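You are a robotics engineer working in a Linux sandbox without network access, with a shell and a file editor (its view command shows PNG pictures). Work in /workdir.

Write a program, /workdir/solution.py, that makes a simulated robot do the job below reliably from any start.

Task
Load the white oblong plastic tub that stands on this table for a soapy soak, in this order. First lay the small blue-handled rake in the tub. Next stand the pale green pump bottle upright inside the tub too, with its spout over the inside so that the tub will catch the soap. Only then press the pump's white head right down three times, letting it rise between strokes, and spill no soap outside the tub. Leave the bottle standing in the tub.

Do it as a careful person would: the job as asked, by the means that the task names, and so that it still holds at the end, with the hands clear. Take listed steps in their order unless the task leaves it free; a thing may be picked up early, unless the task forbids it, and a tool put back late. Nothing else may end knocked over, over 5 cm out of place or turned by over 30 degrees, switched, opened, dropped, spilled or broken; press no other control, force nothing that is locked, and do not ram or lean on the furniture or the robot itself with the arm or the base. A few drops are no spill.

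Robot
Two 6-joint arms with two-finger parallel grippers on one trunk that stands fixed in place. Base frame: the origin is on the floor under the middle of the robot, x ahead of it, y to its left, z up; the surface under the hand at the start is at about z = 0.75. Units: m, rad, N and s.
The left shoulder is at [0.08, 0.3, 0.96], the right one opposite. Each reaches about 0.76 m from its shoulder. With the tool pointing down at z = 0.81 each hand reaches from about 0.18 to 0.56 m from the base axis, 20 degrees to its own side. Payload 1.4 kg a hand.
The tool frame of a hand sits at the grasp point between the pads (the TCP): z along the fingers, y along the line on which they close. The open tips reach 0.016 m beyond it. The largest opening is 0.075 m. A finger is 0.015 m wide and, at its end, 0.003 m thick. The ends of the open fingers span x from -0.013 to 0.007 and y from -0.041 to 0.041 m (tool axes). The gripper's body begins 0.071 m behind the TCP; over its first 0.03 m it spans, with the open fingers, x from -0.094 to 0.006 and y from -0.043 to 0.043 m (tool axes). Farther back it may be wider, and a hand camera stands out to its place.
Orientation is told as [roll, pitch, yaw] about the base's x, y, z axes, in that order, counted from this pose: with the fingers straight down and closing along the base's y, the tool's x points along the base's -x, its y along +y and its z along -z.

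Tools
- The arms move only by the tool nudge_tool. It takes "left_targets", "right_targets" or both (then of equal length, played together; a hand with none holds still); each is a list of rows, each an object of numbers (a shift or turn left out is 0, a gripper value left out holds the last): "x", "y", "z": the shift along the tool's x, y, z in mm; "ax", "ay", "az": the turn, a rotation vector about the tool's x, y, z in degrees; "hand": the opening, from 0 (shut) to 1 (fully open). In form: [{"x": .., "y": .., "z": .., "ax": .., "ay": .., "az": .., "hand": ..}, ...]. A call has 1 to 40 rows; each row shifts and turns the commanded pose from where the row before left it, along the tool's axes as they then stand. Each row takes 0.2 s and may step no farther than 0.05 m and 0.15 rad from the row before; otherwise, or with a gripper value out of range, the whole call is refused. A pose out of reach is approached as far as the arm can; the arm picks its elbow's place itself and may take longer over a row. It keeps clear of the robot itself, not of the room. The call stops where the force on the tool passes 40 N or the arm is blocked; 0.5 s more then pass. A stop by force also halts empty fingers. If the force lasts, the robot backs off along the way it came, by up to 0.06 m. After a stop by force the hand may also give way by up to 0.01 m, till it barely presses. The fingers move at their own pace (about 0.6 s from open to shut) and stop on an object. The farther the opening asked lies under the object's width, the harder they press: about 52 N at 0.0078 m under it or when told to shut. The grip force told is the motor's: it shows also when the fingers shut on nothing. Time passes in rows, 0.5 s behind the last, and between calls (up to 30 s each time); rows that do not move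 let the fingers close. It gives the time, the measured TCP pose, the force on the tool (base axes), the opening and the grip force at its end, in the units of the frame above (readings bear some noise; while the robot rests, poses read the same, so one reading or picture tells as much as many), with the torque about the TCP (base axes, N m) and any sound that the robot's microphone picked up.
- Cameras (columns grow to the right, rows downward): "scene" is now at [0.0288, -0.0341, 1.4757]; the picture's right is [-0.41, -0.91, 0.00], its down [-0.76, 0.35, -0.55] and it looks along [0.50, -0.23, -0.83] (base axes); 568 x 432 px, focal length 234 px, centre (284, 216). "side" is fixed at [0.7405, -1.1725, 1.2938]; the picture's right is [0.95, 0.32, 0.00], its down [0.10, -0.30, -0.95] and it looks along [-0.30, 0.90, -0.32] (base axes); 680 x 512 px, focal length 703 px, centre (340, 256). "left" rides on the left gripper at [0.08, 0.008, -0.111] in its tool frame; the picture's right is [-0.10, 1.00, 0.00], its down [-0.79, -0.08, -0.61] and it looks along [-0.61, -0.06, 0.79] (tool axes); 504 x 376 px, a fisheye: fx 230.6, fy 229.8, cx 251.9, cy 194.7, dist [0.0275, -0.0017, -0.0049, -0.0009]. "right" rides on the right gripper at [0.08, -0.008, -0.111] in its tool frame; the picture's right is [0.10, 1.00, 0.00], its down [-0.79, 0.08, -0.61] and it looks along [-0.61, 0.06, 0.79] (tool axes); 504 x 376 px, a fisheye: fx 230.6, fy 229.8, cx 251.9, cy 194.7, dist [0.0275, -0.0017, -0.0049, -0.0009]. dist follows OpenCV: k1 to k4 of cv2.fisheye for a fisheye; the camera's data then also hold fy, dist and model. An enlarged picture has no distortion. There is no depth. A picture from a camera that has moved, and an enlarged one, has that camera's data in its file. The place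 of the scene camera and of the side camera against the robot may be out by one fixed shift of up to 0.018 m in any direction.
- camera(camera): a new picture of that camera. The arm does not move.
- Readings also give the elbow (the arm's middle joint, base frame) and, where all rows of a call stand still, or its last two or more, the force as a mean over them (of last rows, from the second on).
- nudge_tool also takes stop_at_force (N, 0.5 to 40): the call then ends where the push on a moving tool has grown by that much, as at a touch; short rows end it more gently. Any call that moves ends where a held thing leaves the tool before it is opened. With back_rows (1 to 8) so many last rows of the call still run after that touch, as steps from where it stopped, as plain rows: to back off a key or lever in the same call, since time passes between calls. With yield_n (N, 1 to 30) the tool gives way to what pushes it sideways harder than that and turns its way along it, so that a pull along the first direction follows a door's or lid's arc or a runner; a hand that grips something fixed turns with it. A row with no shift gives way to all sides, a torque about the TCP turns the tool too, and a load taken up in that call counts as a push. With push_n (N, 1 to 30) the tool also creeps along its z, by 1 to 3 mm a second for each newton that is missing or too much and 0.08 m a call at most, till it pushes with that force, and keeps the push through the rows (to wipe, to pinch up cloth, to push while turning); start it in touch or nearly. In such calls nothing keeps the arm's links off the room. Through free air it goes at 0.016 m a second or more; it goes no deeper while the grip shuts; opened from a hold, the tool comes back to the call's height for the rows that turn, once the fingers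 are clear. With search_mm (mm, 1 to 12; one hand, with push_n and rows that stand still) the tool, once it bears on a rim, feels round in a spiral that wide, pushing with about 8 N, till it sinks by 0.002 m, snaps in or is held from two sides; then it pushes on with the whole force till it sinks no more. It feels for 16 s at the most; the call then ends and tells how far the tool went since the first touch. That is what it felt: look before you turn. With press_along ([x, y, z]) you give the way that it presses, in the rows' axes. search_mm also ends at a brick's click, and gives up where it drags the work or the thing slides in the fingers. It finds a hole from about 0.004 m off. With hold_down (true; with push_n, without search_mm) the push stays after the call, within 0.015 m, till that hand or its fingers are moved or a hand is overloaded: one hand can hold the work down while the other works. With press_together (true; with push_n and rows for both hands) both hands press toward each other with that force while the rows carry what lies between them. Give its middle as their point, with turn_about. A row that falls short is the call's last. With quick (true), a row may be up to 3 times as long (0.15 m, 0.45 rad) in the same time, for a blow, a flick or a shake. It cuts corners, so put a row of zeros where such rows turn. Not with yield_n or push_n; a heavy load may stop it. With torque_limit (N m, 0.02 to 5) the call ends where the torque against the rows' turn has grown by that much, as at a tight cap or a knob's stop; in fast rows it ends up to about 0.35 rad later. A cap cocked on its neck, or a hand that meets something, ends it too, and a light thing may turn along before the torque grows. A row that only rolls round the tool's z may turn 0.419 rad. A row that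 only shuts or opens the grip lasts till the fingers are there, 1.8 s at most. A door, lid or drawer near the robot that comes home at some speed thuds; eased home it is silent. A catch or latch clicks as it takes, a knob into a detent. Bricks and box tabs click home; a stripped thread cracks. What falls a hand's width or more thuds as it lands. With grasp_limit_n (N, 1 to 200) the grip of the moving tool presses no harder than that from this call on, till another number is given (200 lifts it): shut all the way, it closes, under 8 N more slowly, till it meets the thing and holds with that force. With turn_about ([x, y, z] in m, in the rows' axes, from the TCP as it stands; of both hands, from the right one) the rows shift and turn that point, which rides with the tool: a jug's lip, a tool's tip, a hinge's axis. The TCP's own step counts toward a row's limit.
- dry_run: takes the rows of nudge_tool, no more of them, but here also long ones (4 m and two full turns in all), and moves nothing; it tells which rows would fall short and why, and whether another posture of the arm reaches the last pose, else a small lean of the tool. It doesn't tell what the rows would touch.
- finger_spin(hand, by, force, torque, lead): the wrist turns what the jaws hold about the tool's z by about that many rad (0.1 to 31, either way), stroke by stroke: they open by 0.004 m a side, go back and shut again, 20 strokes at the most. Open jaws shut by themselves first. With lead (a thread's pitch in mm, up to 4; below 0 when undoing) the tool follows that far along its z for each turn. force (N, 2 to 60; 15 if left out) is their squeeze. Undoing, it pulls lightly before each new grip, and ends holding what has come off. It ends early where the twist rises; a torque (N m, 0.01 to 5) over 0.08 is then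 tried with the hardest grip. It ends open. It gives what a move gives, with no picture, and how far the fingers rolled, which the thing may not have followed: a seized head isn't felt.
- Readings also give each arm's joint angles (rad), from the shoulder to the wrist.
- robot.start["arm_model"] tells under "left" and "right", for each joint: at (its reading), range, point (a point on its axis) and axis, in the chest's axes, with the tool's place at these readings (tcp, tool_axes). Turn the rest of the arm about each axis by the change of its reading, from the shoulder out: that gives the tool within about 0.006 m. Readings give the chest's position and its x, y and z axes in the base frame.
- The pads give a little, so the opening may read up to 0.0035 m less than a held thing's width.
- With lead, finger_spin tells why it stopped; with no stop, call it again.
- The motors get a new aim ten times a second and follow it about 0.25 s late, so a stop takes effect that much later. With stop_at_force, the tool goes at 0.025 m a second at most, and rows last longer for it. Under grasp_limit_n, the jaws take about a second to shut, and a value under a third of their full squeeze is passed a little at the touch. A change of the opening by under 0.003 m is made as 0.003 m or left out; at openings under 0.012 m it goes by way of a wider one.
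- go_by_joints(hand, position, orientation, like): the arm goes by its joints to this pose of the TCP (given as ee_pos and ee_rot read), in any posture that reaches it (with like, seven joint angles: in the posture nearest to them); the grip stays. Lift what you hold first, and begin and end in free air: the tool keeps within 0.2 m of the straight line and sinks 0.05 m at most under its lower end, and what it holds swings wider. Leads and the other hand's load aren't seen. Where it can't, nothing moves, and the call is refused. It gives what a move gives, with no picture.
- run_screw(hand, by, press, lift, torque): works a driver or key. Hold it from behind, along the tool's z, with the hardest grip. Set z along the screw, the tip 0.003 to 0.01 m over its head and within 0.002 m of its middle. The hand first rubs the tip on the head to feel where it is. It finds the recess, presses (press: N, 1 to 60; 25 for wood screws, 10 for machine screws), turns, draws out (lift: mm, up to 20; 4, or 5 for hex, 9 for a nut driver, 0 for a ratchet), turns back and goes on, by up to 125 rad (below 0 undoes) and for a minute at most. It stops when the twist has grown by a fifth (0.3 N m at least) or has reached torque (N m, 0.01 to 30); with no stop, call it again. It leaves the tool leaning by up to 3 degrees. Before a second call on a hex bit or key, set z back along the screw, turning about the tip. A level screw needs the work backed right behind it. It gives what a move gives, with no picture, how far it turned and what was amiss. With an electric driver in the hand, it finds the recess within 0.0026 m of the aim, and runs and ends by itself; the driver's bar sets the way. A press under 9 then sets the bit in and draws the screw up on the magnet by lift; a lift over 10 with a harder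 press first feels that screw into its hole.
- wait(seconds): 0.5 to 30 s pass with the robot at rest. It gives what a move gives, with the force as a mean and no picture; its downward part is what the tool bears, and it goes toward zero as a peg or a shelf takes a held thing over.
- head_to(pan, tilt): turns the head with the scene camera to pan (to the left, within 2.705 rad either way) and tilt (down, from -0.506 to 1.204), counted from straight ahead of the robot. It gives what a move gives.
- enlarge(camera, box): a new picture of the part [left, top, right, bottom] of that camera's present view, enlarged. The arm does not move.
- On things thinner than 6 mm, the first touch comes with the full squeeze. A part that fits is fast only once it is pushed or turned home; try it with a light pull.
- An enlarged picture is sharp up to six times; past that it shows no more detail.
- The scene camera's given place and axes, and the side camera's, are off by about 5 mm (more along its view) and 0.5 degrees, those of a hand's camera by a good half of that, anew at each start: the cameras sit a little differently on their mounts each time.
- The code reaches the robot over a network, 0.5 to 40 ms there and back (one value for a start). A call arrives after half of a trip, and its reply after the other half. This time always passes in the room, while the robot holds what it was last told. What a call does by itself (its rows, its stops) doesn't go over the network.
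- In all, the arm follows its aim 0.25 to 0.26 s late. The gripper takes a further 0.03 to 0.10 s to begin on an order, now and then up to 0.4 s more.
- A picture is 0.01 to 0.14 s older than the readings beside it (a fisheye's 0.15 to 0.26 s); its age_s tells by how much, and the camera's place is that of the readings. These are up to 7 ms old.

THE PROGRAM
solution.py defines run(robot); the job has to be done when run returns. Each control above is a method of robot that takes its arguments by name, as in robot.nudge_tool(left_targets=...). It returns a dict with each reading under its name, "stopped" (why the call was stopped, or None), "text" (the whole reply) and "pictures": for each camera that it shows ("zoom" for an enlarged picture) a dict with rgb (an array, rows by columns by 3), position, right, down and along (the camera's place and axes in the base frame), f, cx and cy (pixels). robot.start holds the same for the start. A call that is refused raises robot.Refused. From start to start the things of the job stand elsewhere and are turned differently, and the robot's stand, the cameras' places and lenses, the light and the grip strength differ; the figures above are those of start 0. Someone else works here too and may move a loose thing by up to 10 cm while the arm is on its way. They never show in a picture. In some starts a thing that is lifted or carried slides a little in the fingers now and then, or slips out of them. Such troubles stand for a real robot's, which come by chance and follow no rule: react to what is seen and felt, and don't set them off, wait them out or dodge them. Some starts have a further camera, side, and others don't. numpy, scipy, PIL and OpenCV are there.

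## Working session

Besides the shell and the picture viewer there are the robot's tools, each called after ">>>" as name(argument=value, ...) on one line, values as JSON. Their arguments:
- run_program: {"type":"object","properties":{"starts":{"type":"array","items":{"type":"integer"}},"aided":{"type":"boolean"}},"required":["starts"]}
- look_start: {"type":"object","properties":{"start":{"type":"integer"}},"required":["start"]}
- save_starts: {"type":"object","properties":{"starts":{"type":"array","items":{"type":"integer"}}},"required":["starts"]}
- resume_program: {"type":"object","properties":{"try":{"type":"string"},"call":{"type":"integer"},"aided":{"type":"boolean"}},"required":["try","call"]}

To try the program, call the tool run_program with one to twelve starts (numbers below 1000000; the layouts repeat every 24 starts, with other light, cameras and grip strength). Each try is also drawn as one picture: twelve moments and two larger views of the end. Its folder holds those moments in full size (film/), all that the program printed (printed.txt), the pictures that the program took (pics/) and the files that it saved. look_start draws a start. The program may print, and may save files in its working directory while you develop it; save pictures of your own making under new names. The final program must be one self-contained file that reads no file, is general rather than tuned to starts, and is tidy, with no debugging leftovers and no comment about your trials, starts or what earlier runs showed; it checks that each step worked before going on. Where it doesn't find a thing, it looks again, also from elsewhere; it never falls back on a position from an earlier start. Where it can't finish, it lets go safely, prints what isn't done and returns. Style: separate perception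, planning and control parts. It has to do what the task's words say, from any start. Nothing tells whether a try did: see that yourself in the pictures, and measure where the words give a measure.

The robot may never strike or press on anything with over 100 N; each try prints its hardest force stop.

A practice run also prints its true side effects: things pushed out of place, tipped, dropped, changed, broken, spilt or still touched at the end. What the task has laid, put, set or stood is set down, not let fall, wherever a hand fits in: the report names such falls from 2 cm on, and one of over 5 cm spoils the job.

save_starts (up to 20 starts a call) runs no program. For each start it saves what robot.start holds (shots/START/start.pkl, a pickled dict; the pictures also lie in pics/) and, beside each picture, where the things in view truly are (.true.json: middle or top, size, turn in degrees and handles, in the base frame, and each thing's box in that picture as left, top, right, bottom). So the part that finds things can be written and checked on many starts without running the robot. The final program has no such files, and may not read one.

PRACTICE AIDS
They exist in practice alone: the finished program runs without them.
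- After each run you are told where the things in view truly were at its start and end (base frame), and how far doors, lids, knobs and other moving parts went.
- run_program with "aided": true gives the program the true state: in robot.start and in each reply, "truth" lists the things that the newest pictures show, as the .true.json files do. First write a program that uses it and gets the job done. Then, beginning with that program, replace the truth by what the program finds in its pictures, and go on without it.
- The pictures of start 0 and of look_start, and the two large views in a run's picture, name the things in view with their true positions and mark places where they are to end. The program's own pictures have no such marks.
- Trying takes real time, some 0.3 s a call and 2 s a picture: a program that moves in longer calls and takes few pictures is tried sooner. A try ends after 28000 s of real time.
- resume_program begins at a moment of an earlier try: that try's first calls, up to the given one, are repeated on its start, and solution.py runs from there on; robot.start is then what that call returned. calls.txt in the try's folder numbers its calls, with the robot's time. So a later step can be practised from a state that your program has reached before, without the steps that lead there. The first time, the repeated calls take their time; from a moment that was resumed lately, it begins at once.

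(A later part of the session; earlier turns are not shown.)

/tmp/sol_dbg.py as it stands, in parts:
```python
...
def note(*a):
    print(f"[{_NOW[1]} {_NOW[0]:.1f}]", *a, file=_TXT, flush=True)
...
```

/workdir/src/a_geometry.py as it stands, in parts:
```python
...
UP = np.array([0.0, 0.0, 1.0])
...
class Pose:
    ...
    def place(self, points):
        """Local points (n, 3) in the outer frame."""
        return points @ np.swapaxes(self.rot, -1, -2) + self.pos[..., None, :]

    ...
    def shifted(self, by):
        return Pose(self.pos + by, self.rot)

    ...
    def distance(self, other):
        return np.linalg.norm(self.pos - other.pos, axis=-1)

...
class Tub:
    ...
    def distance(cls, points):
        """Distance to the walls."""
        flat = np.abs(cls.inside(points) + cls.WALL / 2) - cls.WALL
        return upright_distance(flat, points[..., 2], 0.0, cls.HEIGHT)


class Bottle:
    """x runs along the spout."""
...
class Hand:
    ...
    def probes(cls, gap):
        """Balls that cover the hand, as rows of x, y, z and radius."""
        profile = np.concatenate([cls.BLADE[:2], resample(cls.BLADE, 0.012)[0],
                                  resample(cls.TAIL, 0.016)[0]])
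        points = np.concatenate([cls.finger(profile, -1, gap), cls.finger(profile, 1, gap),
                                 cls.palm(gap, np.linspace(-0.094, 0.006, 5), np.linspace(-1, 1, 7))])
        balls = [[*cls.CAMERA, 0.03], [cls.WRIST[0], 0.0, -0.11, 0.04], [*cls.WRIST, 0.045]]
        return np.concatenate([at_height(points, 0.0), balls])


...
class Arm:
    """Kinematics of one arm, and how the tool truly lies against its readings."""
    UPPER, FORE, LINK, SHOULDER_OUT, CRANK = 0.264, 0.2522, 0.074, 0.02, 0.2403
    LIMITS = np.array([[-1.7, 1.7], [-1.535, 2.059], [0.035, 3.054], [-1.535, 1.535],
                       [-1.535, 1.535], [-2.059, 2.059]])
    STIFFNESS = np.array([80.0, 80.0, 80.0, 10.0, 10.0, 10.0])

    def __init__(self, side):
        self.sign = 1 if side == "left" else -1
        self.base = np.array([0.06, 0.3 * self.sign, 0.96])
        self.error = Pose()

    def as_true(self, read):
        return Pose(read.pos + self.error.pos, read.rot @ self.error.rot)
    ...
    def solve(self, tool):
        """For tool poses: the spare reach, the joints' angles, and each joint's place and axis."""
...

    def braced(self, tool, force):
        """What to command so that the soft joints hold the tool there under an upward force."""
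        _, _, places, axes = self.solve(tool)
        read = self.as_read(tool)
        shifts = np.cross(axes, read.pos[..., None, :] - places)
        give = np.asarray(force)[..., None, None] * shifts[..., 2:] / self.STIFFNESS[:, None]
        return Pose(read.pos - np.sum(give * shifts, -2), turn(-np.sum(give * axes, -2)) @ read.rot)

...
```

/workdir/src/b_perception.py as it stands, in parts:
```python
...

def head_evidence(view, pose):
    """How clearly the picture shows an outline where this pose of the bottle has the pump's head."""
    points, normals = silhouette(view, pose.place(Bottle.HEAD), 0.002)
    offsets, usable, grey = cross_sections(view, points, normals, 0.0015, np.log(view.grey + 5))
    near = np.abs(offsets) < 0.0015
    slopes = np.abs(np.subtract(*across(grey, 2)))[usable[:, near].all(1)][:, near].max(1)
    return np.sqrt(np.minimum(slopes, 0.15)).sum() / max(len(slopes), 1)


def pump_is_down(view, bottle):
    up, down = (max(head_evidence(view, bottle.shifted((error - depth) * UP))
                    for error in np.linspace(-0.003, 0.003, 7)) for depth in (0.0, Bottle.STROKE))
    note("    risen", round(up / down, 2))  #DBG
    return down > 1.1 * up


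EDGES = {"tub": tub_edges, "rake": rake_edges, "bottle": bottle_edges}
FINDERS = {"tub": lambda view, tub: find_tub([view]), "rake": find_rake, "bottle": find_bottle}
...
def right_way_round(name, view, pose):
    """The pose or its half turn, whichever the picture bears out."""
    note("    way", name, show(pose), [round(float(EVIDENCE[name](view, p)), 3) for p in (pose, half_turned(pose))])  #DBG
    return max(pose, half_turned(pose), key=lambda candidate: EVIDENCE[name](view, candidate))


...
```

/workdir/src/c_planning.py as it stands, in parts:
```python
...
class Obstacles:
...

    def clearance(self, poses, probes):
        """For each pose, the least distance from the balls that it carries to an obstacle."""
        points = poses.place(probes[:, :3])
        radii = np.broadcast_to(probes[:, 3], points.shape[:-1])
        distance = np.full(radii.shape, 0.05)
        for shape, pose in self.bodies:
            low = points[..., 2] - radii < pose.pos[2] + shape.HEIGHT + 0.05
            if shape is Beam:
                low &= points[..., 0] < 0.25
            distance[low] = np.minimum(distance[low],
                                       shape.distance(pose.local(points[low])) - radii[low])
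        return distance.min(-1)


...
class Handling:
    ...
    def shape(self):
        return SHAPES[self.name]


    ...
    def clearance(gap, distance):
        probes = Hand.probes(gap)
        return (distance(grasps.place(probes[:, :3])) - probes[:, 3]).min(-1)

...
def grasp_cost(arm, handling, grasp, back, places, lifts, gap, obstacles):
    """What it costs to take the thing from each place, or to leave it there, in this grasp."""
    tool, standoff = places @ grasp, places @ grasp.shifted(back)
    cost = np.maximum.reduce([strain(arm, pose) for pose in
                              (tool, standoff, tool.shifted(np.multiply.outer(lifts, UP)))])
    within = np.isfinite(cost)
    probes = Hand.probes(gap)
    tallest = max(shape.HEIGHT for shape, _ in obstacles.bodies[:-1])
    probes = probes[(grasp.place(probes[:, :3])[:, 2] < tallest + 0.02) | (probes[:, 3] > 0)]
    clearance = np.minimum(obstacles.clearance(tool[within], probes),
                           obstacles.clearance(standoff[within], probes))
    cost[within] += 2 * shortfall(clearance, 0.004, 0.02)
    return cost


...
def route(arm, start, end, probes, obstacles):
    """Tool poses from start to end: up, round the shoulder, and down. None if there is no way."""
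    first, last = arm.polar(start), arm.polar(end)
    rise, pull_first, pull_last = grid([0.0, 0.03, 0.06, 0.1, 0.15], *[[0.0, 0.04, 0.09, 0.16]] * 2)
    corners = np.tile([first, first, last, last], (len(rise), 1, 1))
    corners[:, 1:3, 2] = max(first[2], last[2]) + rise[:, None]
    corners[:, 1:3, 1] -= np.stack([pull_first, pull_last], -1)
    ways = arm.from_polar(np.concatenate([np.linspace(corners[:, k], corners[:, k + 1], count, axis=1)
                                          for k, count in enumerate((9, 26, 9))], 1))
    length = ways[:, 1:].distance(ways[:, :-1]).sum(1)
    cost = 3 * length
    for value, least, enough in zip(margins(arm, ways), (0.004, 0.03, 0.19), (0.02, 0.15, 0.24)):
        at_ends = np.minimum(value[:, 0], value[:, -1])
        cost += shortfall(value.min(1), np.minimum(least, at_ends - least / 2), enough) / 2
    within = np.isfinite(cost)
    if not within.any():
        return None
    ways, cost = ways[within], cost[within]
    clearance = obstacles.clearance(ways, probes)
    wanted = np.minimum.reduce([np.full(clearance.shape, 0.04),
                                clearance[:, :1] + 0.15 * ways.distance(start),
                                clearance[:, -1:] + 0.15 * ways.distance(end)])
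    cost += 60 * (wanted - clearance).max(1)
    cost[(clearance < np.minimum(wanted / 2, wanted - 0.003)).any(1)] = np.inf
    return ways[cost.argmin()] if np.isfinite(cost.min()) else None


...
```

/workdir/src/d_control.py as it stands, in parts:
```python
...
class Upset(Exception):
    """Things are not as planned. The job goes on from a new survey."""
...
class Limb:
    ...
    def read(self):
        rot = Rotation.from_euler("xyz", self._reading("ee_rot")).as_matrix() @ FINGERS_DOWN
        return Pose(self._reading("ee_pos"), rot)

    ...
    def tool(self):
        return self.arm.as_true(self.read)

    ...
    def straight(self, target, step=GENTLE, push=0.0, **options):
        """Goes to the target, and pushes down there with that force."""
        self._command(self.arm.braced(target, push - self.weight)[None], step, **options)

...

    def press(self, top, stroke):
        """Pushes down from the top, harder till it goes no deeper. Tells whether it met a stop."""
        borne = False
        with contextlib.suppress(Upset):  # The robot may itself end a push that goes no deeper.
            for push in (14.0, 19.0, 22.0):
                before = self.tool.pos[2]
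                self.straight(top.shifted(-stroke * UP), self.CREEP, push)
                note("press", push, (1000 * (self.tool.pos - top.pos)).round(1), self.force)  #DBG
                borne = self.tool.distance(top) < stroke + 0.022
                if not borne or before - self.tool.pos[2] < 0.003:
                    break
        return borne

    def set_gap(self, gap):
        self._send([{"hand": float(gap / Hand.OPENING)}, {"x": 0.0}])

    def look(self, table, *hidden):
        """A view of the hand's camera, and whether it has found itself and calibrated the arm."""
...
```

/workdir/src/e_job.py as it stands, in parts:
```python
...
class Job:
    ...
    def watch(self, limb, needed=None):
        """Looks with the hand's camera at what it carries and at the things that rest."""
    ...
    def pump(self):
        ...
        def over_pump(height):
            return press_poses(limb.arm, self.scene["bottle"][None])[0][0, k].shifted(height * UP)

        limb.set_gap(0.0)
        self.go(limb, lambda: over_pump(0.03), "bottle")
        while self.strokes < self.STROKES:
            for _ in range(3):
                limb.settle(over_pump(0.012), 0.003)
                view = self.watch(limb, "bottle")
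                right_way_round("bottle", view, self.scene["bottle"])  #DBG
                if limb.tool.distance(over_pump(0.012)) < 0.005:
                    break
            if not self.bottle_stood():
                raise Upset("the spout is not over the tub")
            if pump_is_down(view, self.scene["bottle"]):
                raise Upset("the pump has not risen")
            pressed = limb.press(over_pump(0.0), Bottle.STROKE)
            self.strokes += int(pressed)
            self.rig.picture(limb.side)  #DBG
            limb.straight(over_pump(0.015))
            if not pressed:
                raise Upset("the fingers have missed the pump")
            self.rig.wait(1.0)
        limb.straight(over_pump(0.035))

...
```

View /workdir/v/a.png

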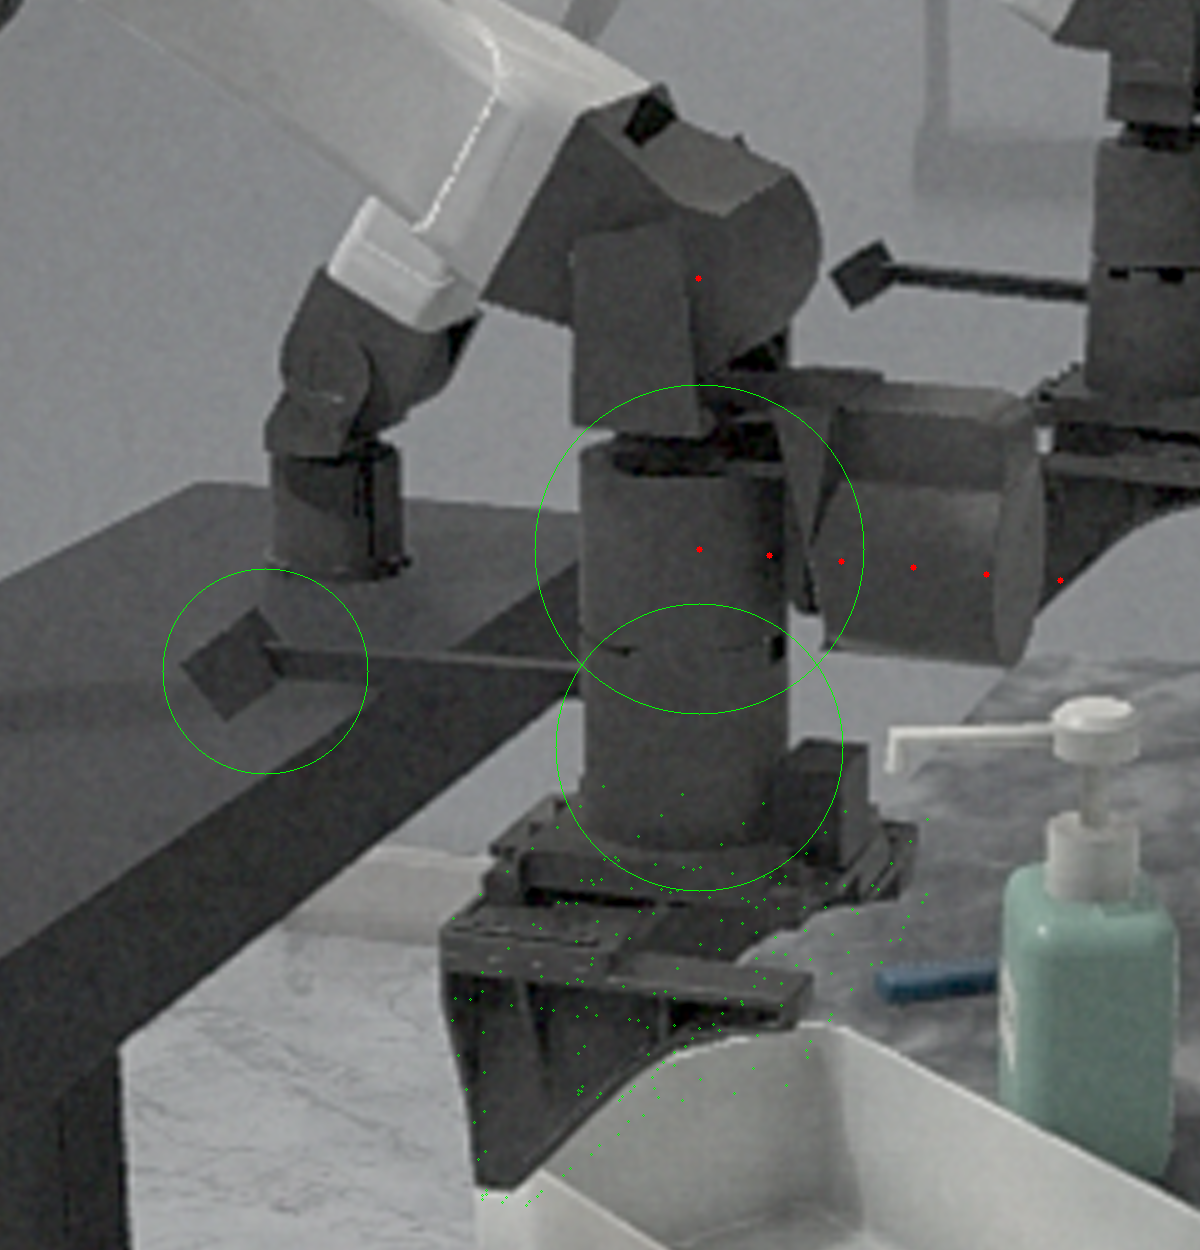

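```bash
cd /workdir && python - <<'E'
import re
def sub(f,a,b):
    s=open(f).read(); assert s.count(a)==1,(f,a,s.count(a)); open(f,'w').write(s.replace(a,b))
s=open('src/b_perception.py').read()
i=s.index('def head_evidence'); j=s.index('EDGES = {"tub"'); open('src/b_perception.py','w').write(s[:i]+s[j:])
sub('src/e_job.py','''            if pump_is_down(view, self.scene["bottle"]):
                raise Upset("the pump has not risen")
            pressed = limb.press(over_pump(0.0), Bottle.STROKE)
            self.strokes += int(pressed)
''','''            pressed = limb.press(over_pump(0.0), Bottle.STROKE) > Bottle.STROKE / 3
            self.strokes += int(pressed)
''')
sub('src/e_job.py','raise Upset("the fingers have missed the pump")','raise Upset("the pump has not made a stroke")')
sub('src/e_job.py','''                view = self.watch(limb, "bottle")
                right_way_round("bottle", view, self.scene["bottle"])  #DBG
''','''                self.watch(limb, "bottle")
''')
s=open('src/d_control.py').read()
i=s.index('    def press(self'); j=s.index('    def set_gap')
s=s[:i]+'''    def press(self, top, stroke):
        """Touches a button's top and pushes harder till it goes no deeper. Returns its travel."""
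        self.straight(top, self.CREEP, 2.0)
        touch, travel = self.tool.pos[2], 0.0
        note("touch", (1000 * (self.tool.pos - top.pos)).round(1), self.force)  #DBG
        with contextlib.suppress(Upset):  # The robot itself may end a push that goes no deeper.
            for push in (15.0, 20.0, 23.0):
                self.straight(top.shifted(-stroke * UP), self.CREEP, push)
                note("press", push, (1000 * (self.tool.pos - top.pos)).round(1), self.force)  #DBG
                if self.tool.distance(top) > stroke + 0.022:
                    return 0.0
                before, travel = travel, touch - self.tool.pos[2]
                if travel - before < 0.003:
                    break
        return travel

'''+s[j:]
open('src/d_control.py','w').write(s)
sub('src/a_geometry.py','''        balls = [[*cls.CAMERA, 0.03], [cls.WRIST[0], 0.0, -0.11, 0.04], [*cls.WRIST, 0.045]]
''','''        balls = [[*cls.CAMERA, 0.025], [0.03, 0.0, -0.125, 0.025], [cls.WRIST[0], 0.0, -0.11, 0.04],
                 [*cls.WRIST, 0.045]]
''')
sub('src/a_geometry.py','''    def braced(self, tool, force):''','''    def motors(self, tool):
        """The centres of balls that cover the wrist's motors."""
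        _, _, places, axes = self.solve(tool)
        wrist, hinge = places[..., 4, :], axes[..., 4, :]
        return np.stack([places[..., 3, :], wrist + 0.045 * hinge, wrist + 0.07 * hinge], -2) + self.error.pos

    def braced(self, tool, force):''')
sub('src/a_geometry.py','''    STIFFNESS = np''','''    MOTOR_RADIUS = 0.038
    STIFFNESS = np''')
sub('src/c_planning.py','''    def clearance(self, poses, probes):
        """For each pose, the least distance from the balls that it carries to an obstacle."""
        points = poses.place(probes[:, :3])
        radii = np.broadcast_to(probes[:, 3], points.shape[:-1])
''','''    def clearance(self, poses, probes, arm=None):
        """For each pose, the least distance to an obstacle from the balls it carries, or the arm."""
        points, radii = poses.place(probes[:, :3]), probes[:, 3]
        if arm is not None:
            points = np.concatenate([points, arm.motors(poses)], -2)
            radii = np.append(radii, np.full(3, Arm.MOTOR_RADIUS))
        radii = np.broadcast_to(radii, points.shape[:-1])
''')
sub('src/c_planning.py','''obstacles.clearance(tool[within], probes),
                           obstacles.clearance(standoff[within], probes))''','''obstacles.clearance(tool[within], probes, arm),
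                           obstacles.clearance(standoff[within], probes, arm))''')
sub('src/c_planning.py','clearance = obstacles.clearance(ways, probes)','clearance = obstacles.clearance(ways, probes, arm)')
E
python build.py; python t6.py
```

```text
1858 lines
[(-10, 0, np.float64(0.5)), (-10, 10, np.float64(0.1)), (-10, 20, np.float64(0.3)), (-10, 28, np.float64(0.5)), (-10, 35, np.float64(0.8)), (0, 0, np.float64(0.0)), (0, 10, np.float64(0.1)), (0, 20, np.float64(0.2)), (0, 28, np.float64(0.5)), (0, 35, np.float64(0.8)), (10, 0, np.float64(0.5)), (10, 10, np.float64(0.1)), (10, 20, np.float64(0.3)), (10, 28, np.float64(0.5)), (10, 35, np.float64(0.8)), (150, 0, np.float64(0.6)), (150, 10, np.float64(1.1)), (150, 20, np.float64(1.3)), (150, 28, np.float64(1.7)), (150, 35, np.float64(2.2)), (160, 0, np.float64(0.2)), (160, 10, np.float64(0.3)), (160, 20, np.float64(0.5)), (160, 28, np.float64(1.1)), (170, 0, np.float64(0.1)), (170, 10, np.float64(0.1)), (170, 20, np.float64(0.3)), (170, 28, np.float64(0.5)), (170, 35, np.float64(0.9)), (180, 0, np.float64(0.0)), (180, 10, np.float64(0.1)), (180, 20, np.float64(0.2)), (180, 28, np.float64(0.5)), (180, 35, np.float64(1.5)), (-170, 0, np.float64(0.1)), (-170, 10, np.float64(0.1)), (-170, 20, np.float64(0.3)), (-170, 28, np.float64(0.5)), (-170, 35, np.float64(0.9)), (-160, 0, np.float64(0.2)), (-160, 10, np.float64(0.3)), (-160, 20, np.float64(0.5)), (-160, 28, np.float64(1.1)), (-150, 0, np.float64(0.6)), (-150, 10, np.float64(1.1)), (-150, 20, np.float64(1.3)), (-150, 28, np.float64(1.7)), (-150, 35, np.float64(2.2))]
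0: rL c2.4 l0 i0 z0.81 rR c0.3 l10 i0 z0.90 bR c1.9 l28 i0 z1.01 noz0.046 room0.012 press5 6.6s
1: rL c2.2 l0 i0 z0.81 rR c0.2 l0 i0 z0.90 bR c1.1 l35 i0 z1.01 noz0.072 room0.015 press5 6.9s
2: rL c2.3 l0 i0 z0.84 rR c0.4 l0 i0 z0.90 bR c0.7 l28 i0 z1.01 noz0.072 room0.015 press5 6.6s
3: rL c2.3 l0 i0 z0.84 rR c0.3 l10 i0 z0.90 bR c1.6 l35 i0 z1.01 noz0.072 room0.027 press5 6.2s
4: rL c2.3 l0 i0 z0.81 rR c0.2 l0 i0 z0.90 bR c0.9 l35 i0 z1.01 noz0.072 room0.015 press5 6.6s
5: rL c2.6 l0 i0 z0.84 rR c0.6 l0 i0 z0.90 bR c1.2 l28 i0 z1.01 noz0.058 room0.013 press5 7.5s
6: rL c2.5 l0 i0 z0.81 rR c0.4 l10 i0 z0.90 bL c2.6 l20 i0 z0.92 bR c0.2 l10 i0 z1.01 noz0.072 room0.027 press5 5.2s
7: rL c3.0 l10 i0 z0.81 rR c0.9 l20 i0 z0.90 bL c2.5 l20 i0 z0.92 bR c0.1 l10 i0 z1.01 noz0.072 room0.027 press5 5.9s
8: rR c1.3 l20 i0 z0.90 bL c3.5 l35 i0 z0.92 bR c0.4 l20 i0 z1.01 noz0.059 room0.015 press5 4.1s
9: rR c1.6 l20 i0 z0.90 bL c1.2 l35 i0 z1.01 noz0.059 room0.015 press5 4.6s
10: rL c2.4 l0 i0 z0.84 rR c0.4 l10 i0 z0.90 bL c0.8 l35 i0 z1.01 noz0.072 room0.027 press5 8.3s
11: rL c3.3 l0 i0 z0.91 rR c1.3 l20 i0 z0.90 bL c2.7 l20 i0 z0.92 bR c0.4 l20 i0 z1.01 noz0.072 room0.027 press6 6.3s
12: rL c2.4 l10 i0 z0.81 rR c0.2 l0 i0 z0.90 bL c0.8 l28 i0 z1.01 noz0.059 room0.015 press5 7.4s
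13: rL c2.4 l10 i0 z0.90 bR c1.2 l35 i0 z1.01 noz0.058 room0.027 press5 4.0s
14: rL c3.1 l10 i0 z0.84 rR c0.3 l0 i0 z0.90 bL c0.6 l28 i0 z1.01 noz0.058 room0.022 press5 8.0s
15: rR c0.6 l10 i0 z0.90 bR c0.8 l35 i0 z1.01 noz0.072 room0.027 press5 3.3s
16: rL c2.2 l0 i0 z0.91 rR c0.2 l10 i0 z0.90 bL c2.2 l10 i0 z0.92 bR c0.1 l10 i0 z1.01 noz0.072 room0.027 press5 6.2s
17: rR c1.7 l30 i0 z0.93 bR c0.5 l28 i0 z1.01 noz0.058 room0.023 press5 3.9s
18: rL c2.4 l10 i0 z0.81 rR c0.2 l0 i0 z0.90 bL c2.4 l10 i0 z0.92 bR c0.2 l10 i0 z1.01 noz0.072 room0.015 press5 7.5s
19: rR c1.6 l20 i0 z0.93 bL c1.8 l35 i0 z1.01 noz0.058 room0.012 press5 3.6s
20: rL c2.3 l0 i0 z0.96 rR c0.4 l0 i0 z0.90 bL c2.3 l10 i0 z0.92 bR c0.2 l10 i0 z1.01 noz0.072 room0.015 press5 5.6s
21: rL c1.9 l20 i0 z0.97 bL c2.9 l10 i0 z0.92 bR c0.8 l20 i0 z1.01 noz0.059 room0.016 press6 3.9s
22: rL c2.5 l0 i0 z0.81 rR c0.5 l10 i0 z0.90 bR c4.0 l35 i0 z1.02 bR c0.2 l10 i0 z1.01 noz0.058 room0.022 press5 6.8s
23: rL c1.8 l20 i0 z1.02 bL c0.5 l28 i0 z1.01 noz0.058 room0.023 press5 3.2s
```

>>> run_program(starts=[23,31], aided=true)

```text
start 23: the program ran to its end; ended at 171 s after 132 calls; force stops 0; side effects: none; picture: runs/013_start23/film.png
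truly, at the start (base frame, m): brush-cleaning rake middle [0.44, 0.26, 0.757], turned 2.0 degrees; soaking tub top [0.436, -0.067, 0.753], turned -1.0 degrees; refill pump bottle middle [0.433, 0.119, 0.813], turned 118.0 degrees; refill bottle's pump middle [0.443, 0.124, 0.909], slid to -0.0 (shut 0.0, open 0.013); sponge middle [0.6, 0.4, 0.766]; soaking tub middle [0.436, -0.067, 0.787], turned -1.0 degrees; old toothbrush middle [0.61, 0.165, 0.758], turned -10.0 degrees; lilac hairbrush middle [0.656, 0.31, 0.764], turned 3.0 degrees; top left table drawer middle [0.456, 0.436, 0.619], slid to 0.0 (shut 0.0, open 0.344); top right table drawer middle [0.456, -0.444, 0.619], slid to 0.0 (shut 0.0, open 0.344); mint hairbrush middle [0.726, -0.348, 0.764], turned 6.0 degrees; plastic cup middle [0.755, 0.4, 0.8], turned -90.0 degrees; flat hair tangle middle [0.767, -0.345, 0.782]; centre table drawer middle [0.456, -0.005, 0.618], slid to 0.0 (shut 0.0, open 0.344); pink hairbrush middle [0.729, -0.468, 0.764], turned -5.0 degrees; hair dryer plug middle [0.628, 0.625, 0.791], turned -90.0 degrees
truly, at the end (base frame, m): brush-cleaning rake middle [0.464, -0.076, 0.761], turned -26.0 degrees; refill pump bottle middle [0.348, -0.049, 0.817], turned 89.0 degrees; refill bottle's pump middle [0.359, -0.05, 0.913], slid to -0.0 (shut 0.0, open 0.013); top right table drawer middle [0.456, -0.444, 0.619], slid to 0.0 (shut 0.0, open 0.344); sponge middle [0.6, 0.4, 0.766]; hair dryer plug middle [0.628, 0.625, 0.791], turned -90.0 degrees; top left table drawer middle [0.456, 0.436, 0.619], slid to 0.0 (shut 0.0, open 0.344)
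truly, parts that move: refill bottle's pump slides from 0 (shut) to 13 (open) mm: -0 at the start, -0 to 13 on the way, -0 at the end; top left table drawer slides from 0 (shut) to 344 (open) mm: 0 at the start, 0 to 0 on the way, 0 at the end; top right table drawer slides from 0 (shut) to 344 (open) mm: 0 at the start, 0 to 0 on the way, 0 at the end; centre table drawer slides from 0 (shut) to 344 (open) mm: 0 at the start, 0 to 0 on the way, 0 at the end; middle left table drawer slides from 0 (shut) to 344 (open) mm: 0 at the start, 0 to 0 on the way, 0 at the end
Done: rake and bottle are in the tub, and the pump was pressed three times.

start 31: the program ran to its end; ended at 256 s after 208 calls; force stops 0; side effects: none; picture: runs/013_start31/film.png
truly, at the start (base frame, m): brush-cleaning rake middle [0.402, 0.214, 0.757], turned -49.0 degrees; soaking tub top [0.495, -0.188, 0.753], turned 7.0 degrees; refill pump bottle middle [0.485, 0.032, 0.813], turned -150.0 degrees; refill bottle's pump middle [0.479, 0.042, 0.909], slid to -0.0 (shut 0.0, open 0.013); soaking tub middle [0.495, -0.188, 0.787], turned 7.0 degrees; sponge middle [0.65, 0.4, 0.766]; old toothbrush middle [0.66, 0.165, 0.758], turned -10.0 degrees; top left table drawer middle [0.506, 0.436, 0.619], slid to 0.0 (shut 0.0, open 0.344); top right table drawer middle [0.506, -0.444, 0.619], slid to 0.0 (shut 0.0, open 0.344); lilac hairbrush middle [0.706, 0.31, 0.764], turned 3.0 degrees; centre table drawer middle [0.506, -0.005, 0.618], slid to 0.0 (shut 0.0, open 0.344); mint hairbrush middle [0.776, -0.348, 0.764], turned 6.0 degrees; plastic cup middle [0.805, 0.4, 0.8], turned -90.0 degrees; hair dryer plug middle [0.678, 0.625, 0.791], turned -90.0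 degrees; pink hairbrush middle [0.779, -0.468, 0.764], turned -5.0 degrees
truly, at the end (base frame, m): brush-cleaning rake middle [0.539, -0.183, 0.761], turned 8.0 degrees; soaking tub top [0.495, -0.188, 0.753], turned 8.0 degrees; refill pump bottle middle [0.423, -0.198, 0.817], turned 97.0 degrees; refill bottle's pump middle [0.434, -0.197, 0.913], slid to -0.0 (shut 0.0, open 0.013); top right table drawer middle [0.506, -0.444, 0.619], slid to 0.0 (shut 0.0, open 0.344); top left table drawer middle [0.506, 0.436, 0.619], slid to 0.0 (shut 0.0, open 0.344); soaking tub middle [0.495, -0.188, 0.787], turned 8.0 degrees
truly, parts that move: refill bottle's pump slides from 0 (shut) to 13 (open) mm: -0 at the start, -0 to 13 on the way, -0 at the end; top left table drawer slides from 0 (shut) to 344 (open) mm: 0 at the start, 0 to 0 on the way, 0 at the end; top right table drawer slides from 0 (shut) to 344 (open) mm: 0 at the start, 0 to 0 on the way, 0 at the end; centre table drawer slides from 0 (shut) to 344 (open) mm: 0 at the start, 0 to 0 on the way, 0 at the end; middle left table drawer slides from 0 (shut) to 344 (open) mm: 0 at the start, 0 to 0 on the way, 0 at the end; table cupboard door turns from 0 (shut) to 105 (open) degrees: 0 at the start, 0 to 0 on the way, 0 at the end; middle right table drawer slides from 0 (shut) to 344 (open) mm: 0 at the start, 0 to 0 on the way, 0 at the end
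Done: rake and bottle are in the tub, and the pump was pressed three times.
```

```bash
cd /workdir && grep -hE '\] (press|touch)|truth pump' runs/013_start23/notes.txt runs/013_start31/notes.txt | sed 's/  */ /g'; python an.py 013
```

```text
[102 131.4] touch [ 0. -1.3 0. ] [2.7 2.4 3.8]
[103 134.3] press 15.0 [ -0.8 -1.2 -14. ] [-0.2 1.1 16.2]
[104 135.9] press 20.0 [ -0.9 -1.2 -14.9] [ 0.5 0.9 21.8]
[105 135.9] truth pump 0.013
[110 142.4] touch [ 0.8 -0.8 -1.5] [0.4 0.7 3.5]
[111 145.4] press 15.0 [ -0.1 -0.8 -13.9] [ 1.4 2.5 16.7]
[112 146.9] press 20.0 [ -0.7 -0.6 -14.8] [-0.9 0.5 20.7]
[113 146.9] truth pump 0.013
[119 154.6] touch [-1.5 -0.9 -0. ] [-1.9 -2.1 1.7]
[120 157.5] press 15.0 [ -1.9 -1.4 -14.4] [ 1.1 -0.3 16.3]
[121 159.1] press 20.0 [ -2.7 -0.8 -15.8] [-0.3 0.5 21.4]
[122 159.1] truth pump 0.013
[177 218.2] touch [-1.1 -0.3 0.3] [ 1. -0.8 1.8]
[178 220.9] press 15.0 [ -2.2 -1.4 -18.3] [-1.6 -0.9 12.7]
[179 222.2] press 20.0 [ -2.4 -0.9 -19.2] [-0.3 0.4 18.4]
[180 222.2] truth pump 0.013
[186 229.5] touch [-1.8 -0.2 -1.3] [0.7 0.3 2.4]
[187 232.2] press 15.0 [ -2.2 -0.3 -18.6] [ 1.2 0.4 13.9]
[188 233.6] press 20.0 [ -2. -0.5 -19.6] [-2.6 -0.7 18.1]
[189 233.6] truth pump 0.013
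[195 241.1] touch [-1.3 -0.6 0.9] [-0.1 -1. 2.1]
[196 243.8] press 15.0 [ -4. -0.3 -18.8] [-3.9 -1.7 11. ]
[197 245.2] press 20.0 [ -3.6 -0.8 -19.7] [ 1.2 0.6 18.3]
[198 245.2] truth pump 0.013
013_start23 rL20 bL20 | unloc 0 / 23 | minshare {'r': 0.92, 't': 0.95, 'b': 0.84} held 0.97 maxshift 5 | press 6 [-1.0, -1.0, -15.0] pump ['0.013', '0.013', '0.013'] | sought 0 resync 0 t [132 169.2]
      [94 118.0]  missing ['rake']
      [132 169.2]  missing ['rake']
013_start31 rL10 rR10 bL20 bR20 | unloc 0 / 35 | minshare {'r': 0.92, 't': 0.91, 'b': 0.93} held 0.94 maxshift 5 | press 6 [-3.0, -1.0, -19.0] pump ['0.013', '0.013', '0.013'] | sought 0 resync 0 t [208 254.1]
      [168 205.8]  missing ['rake']
      [208 254.1]  missing ['rake']
```

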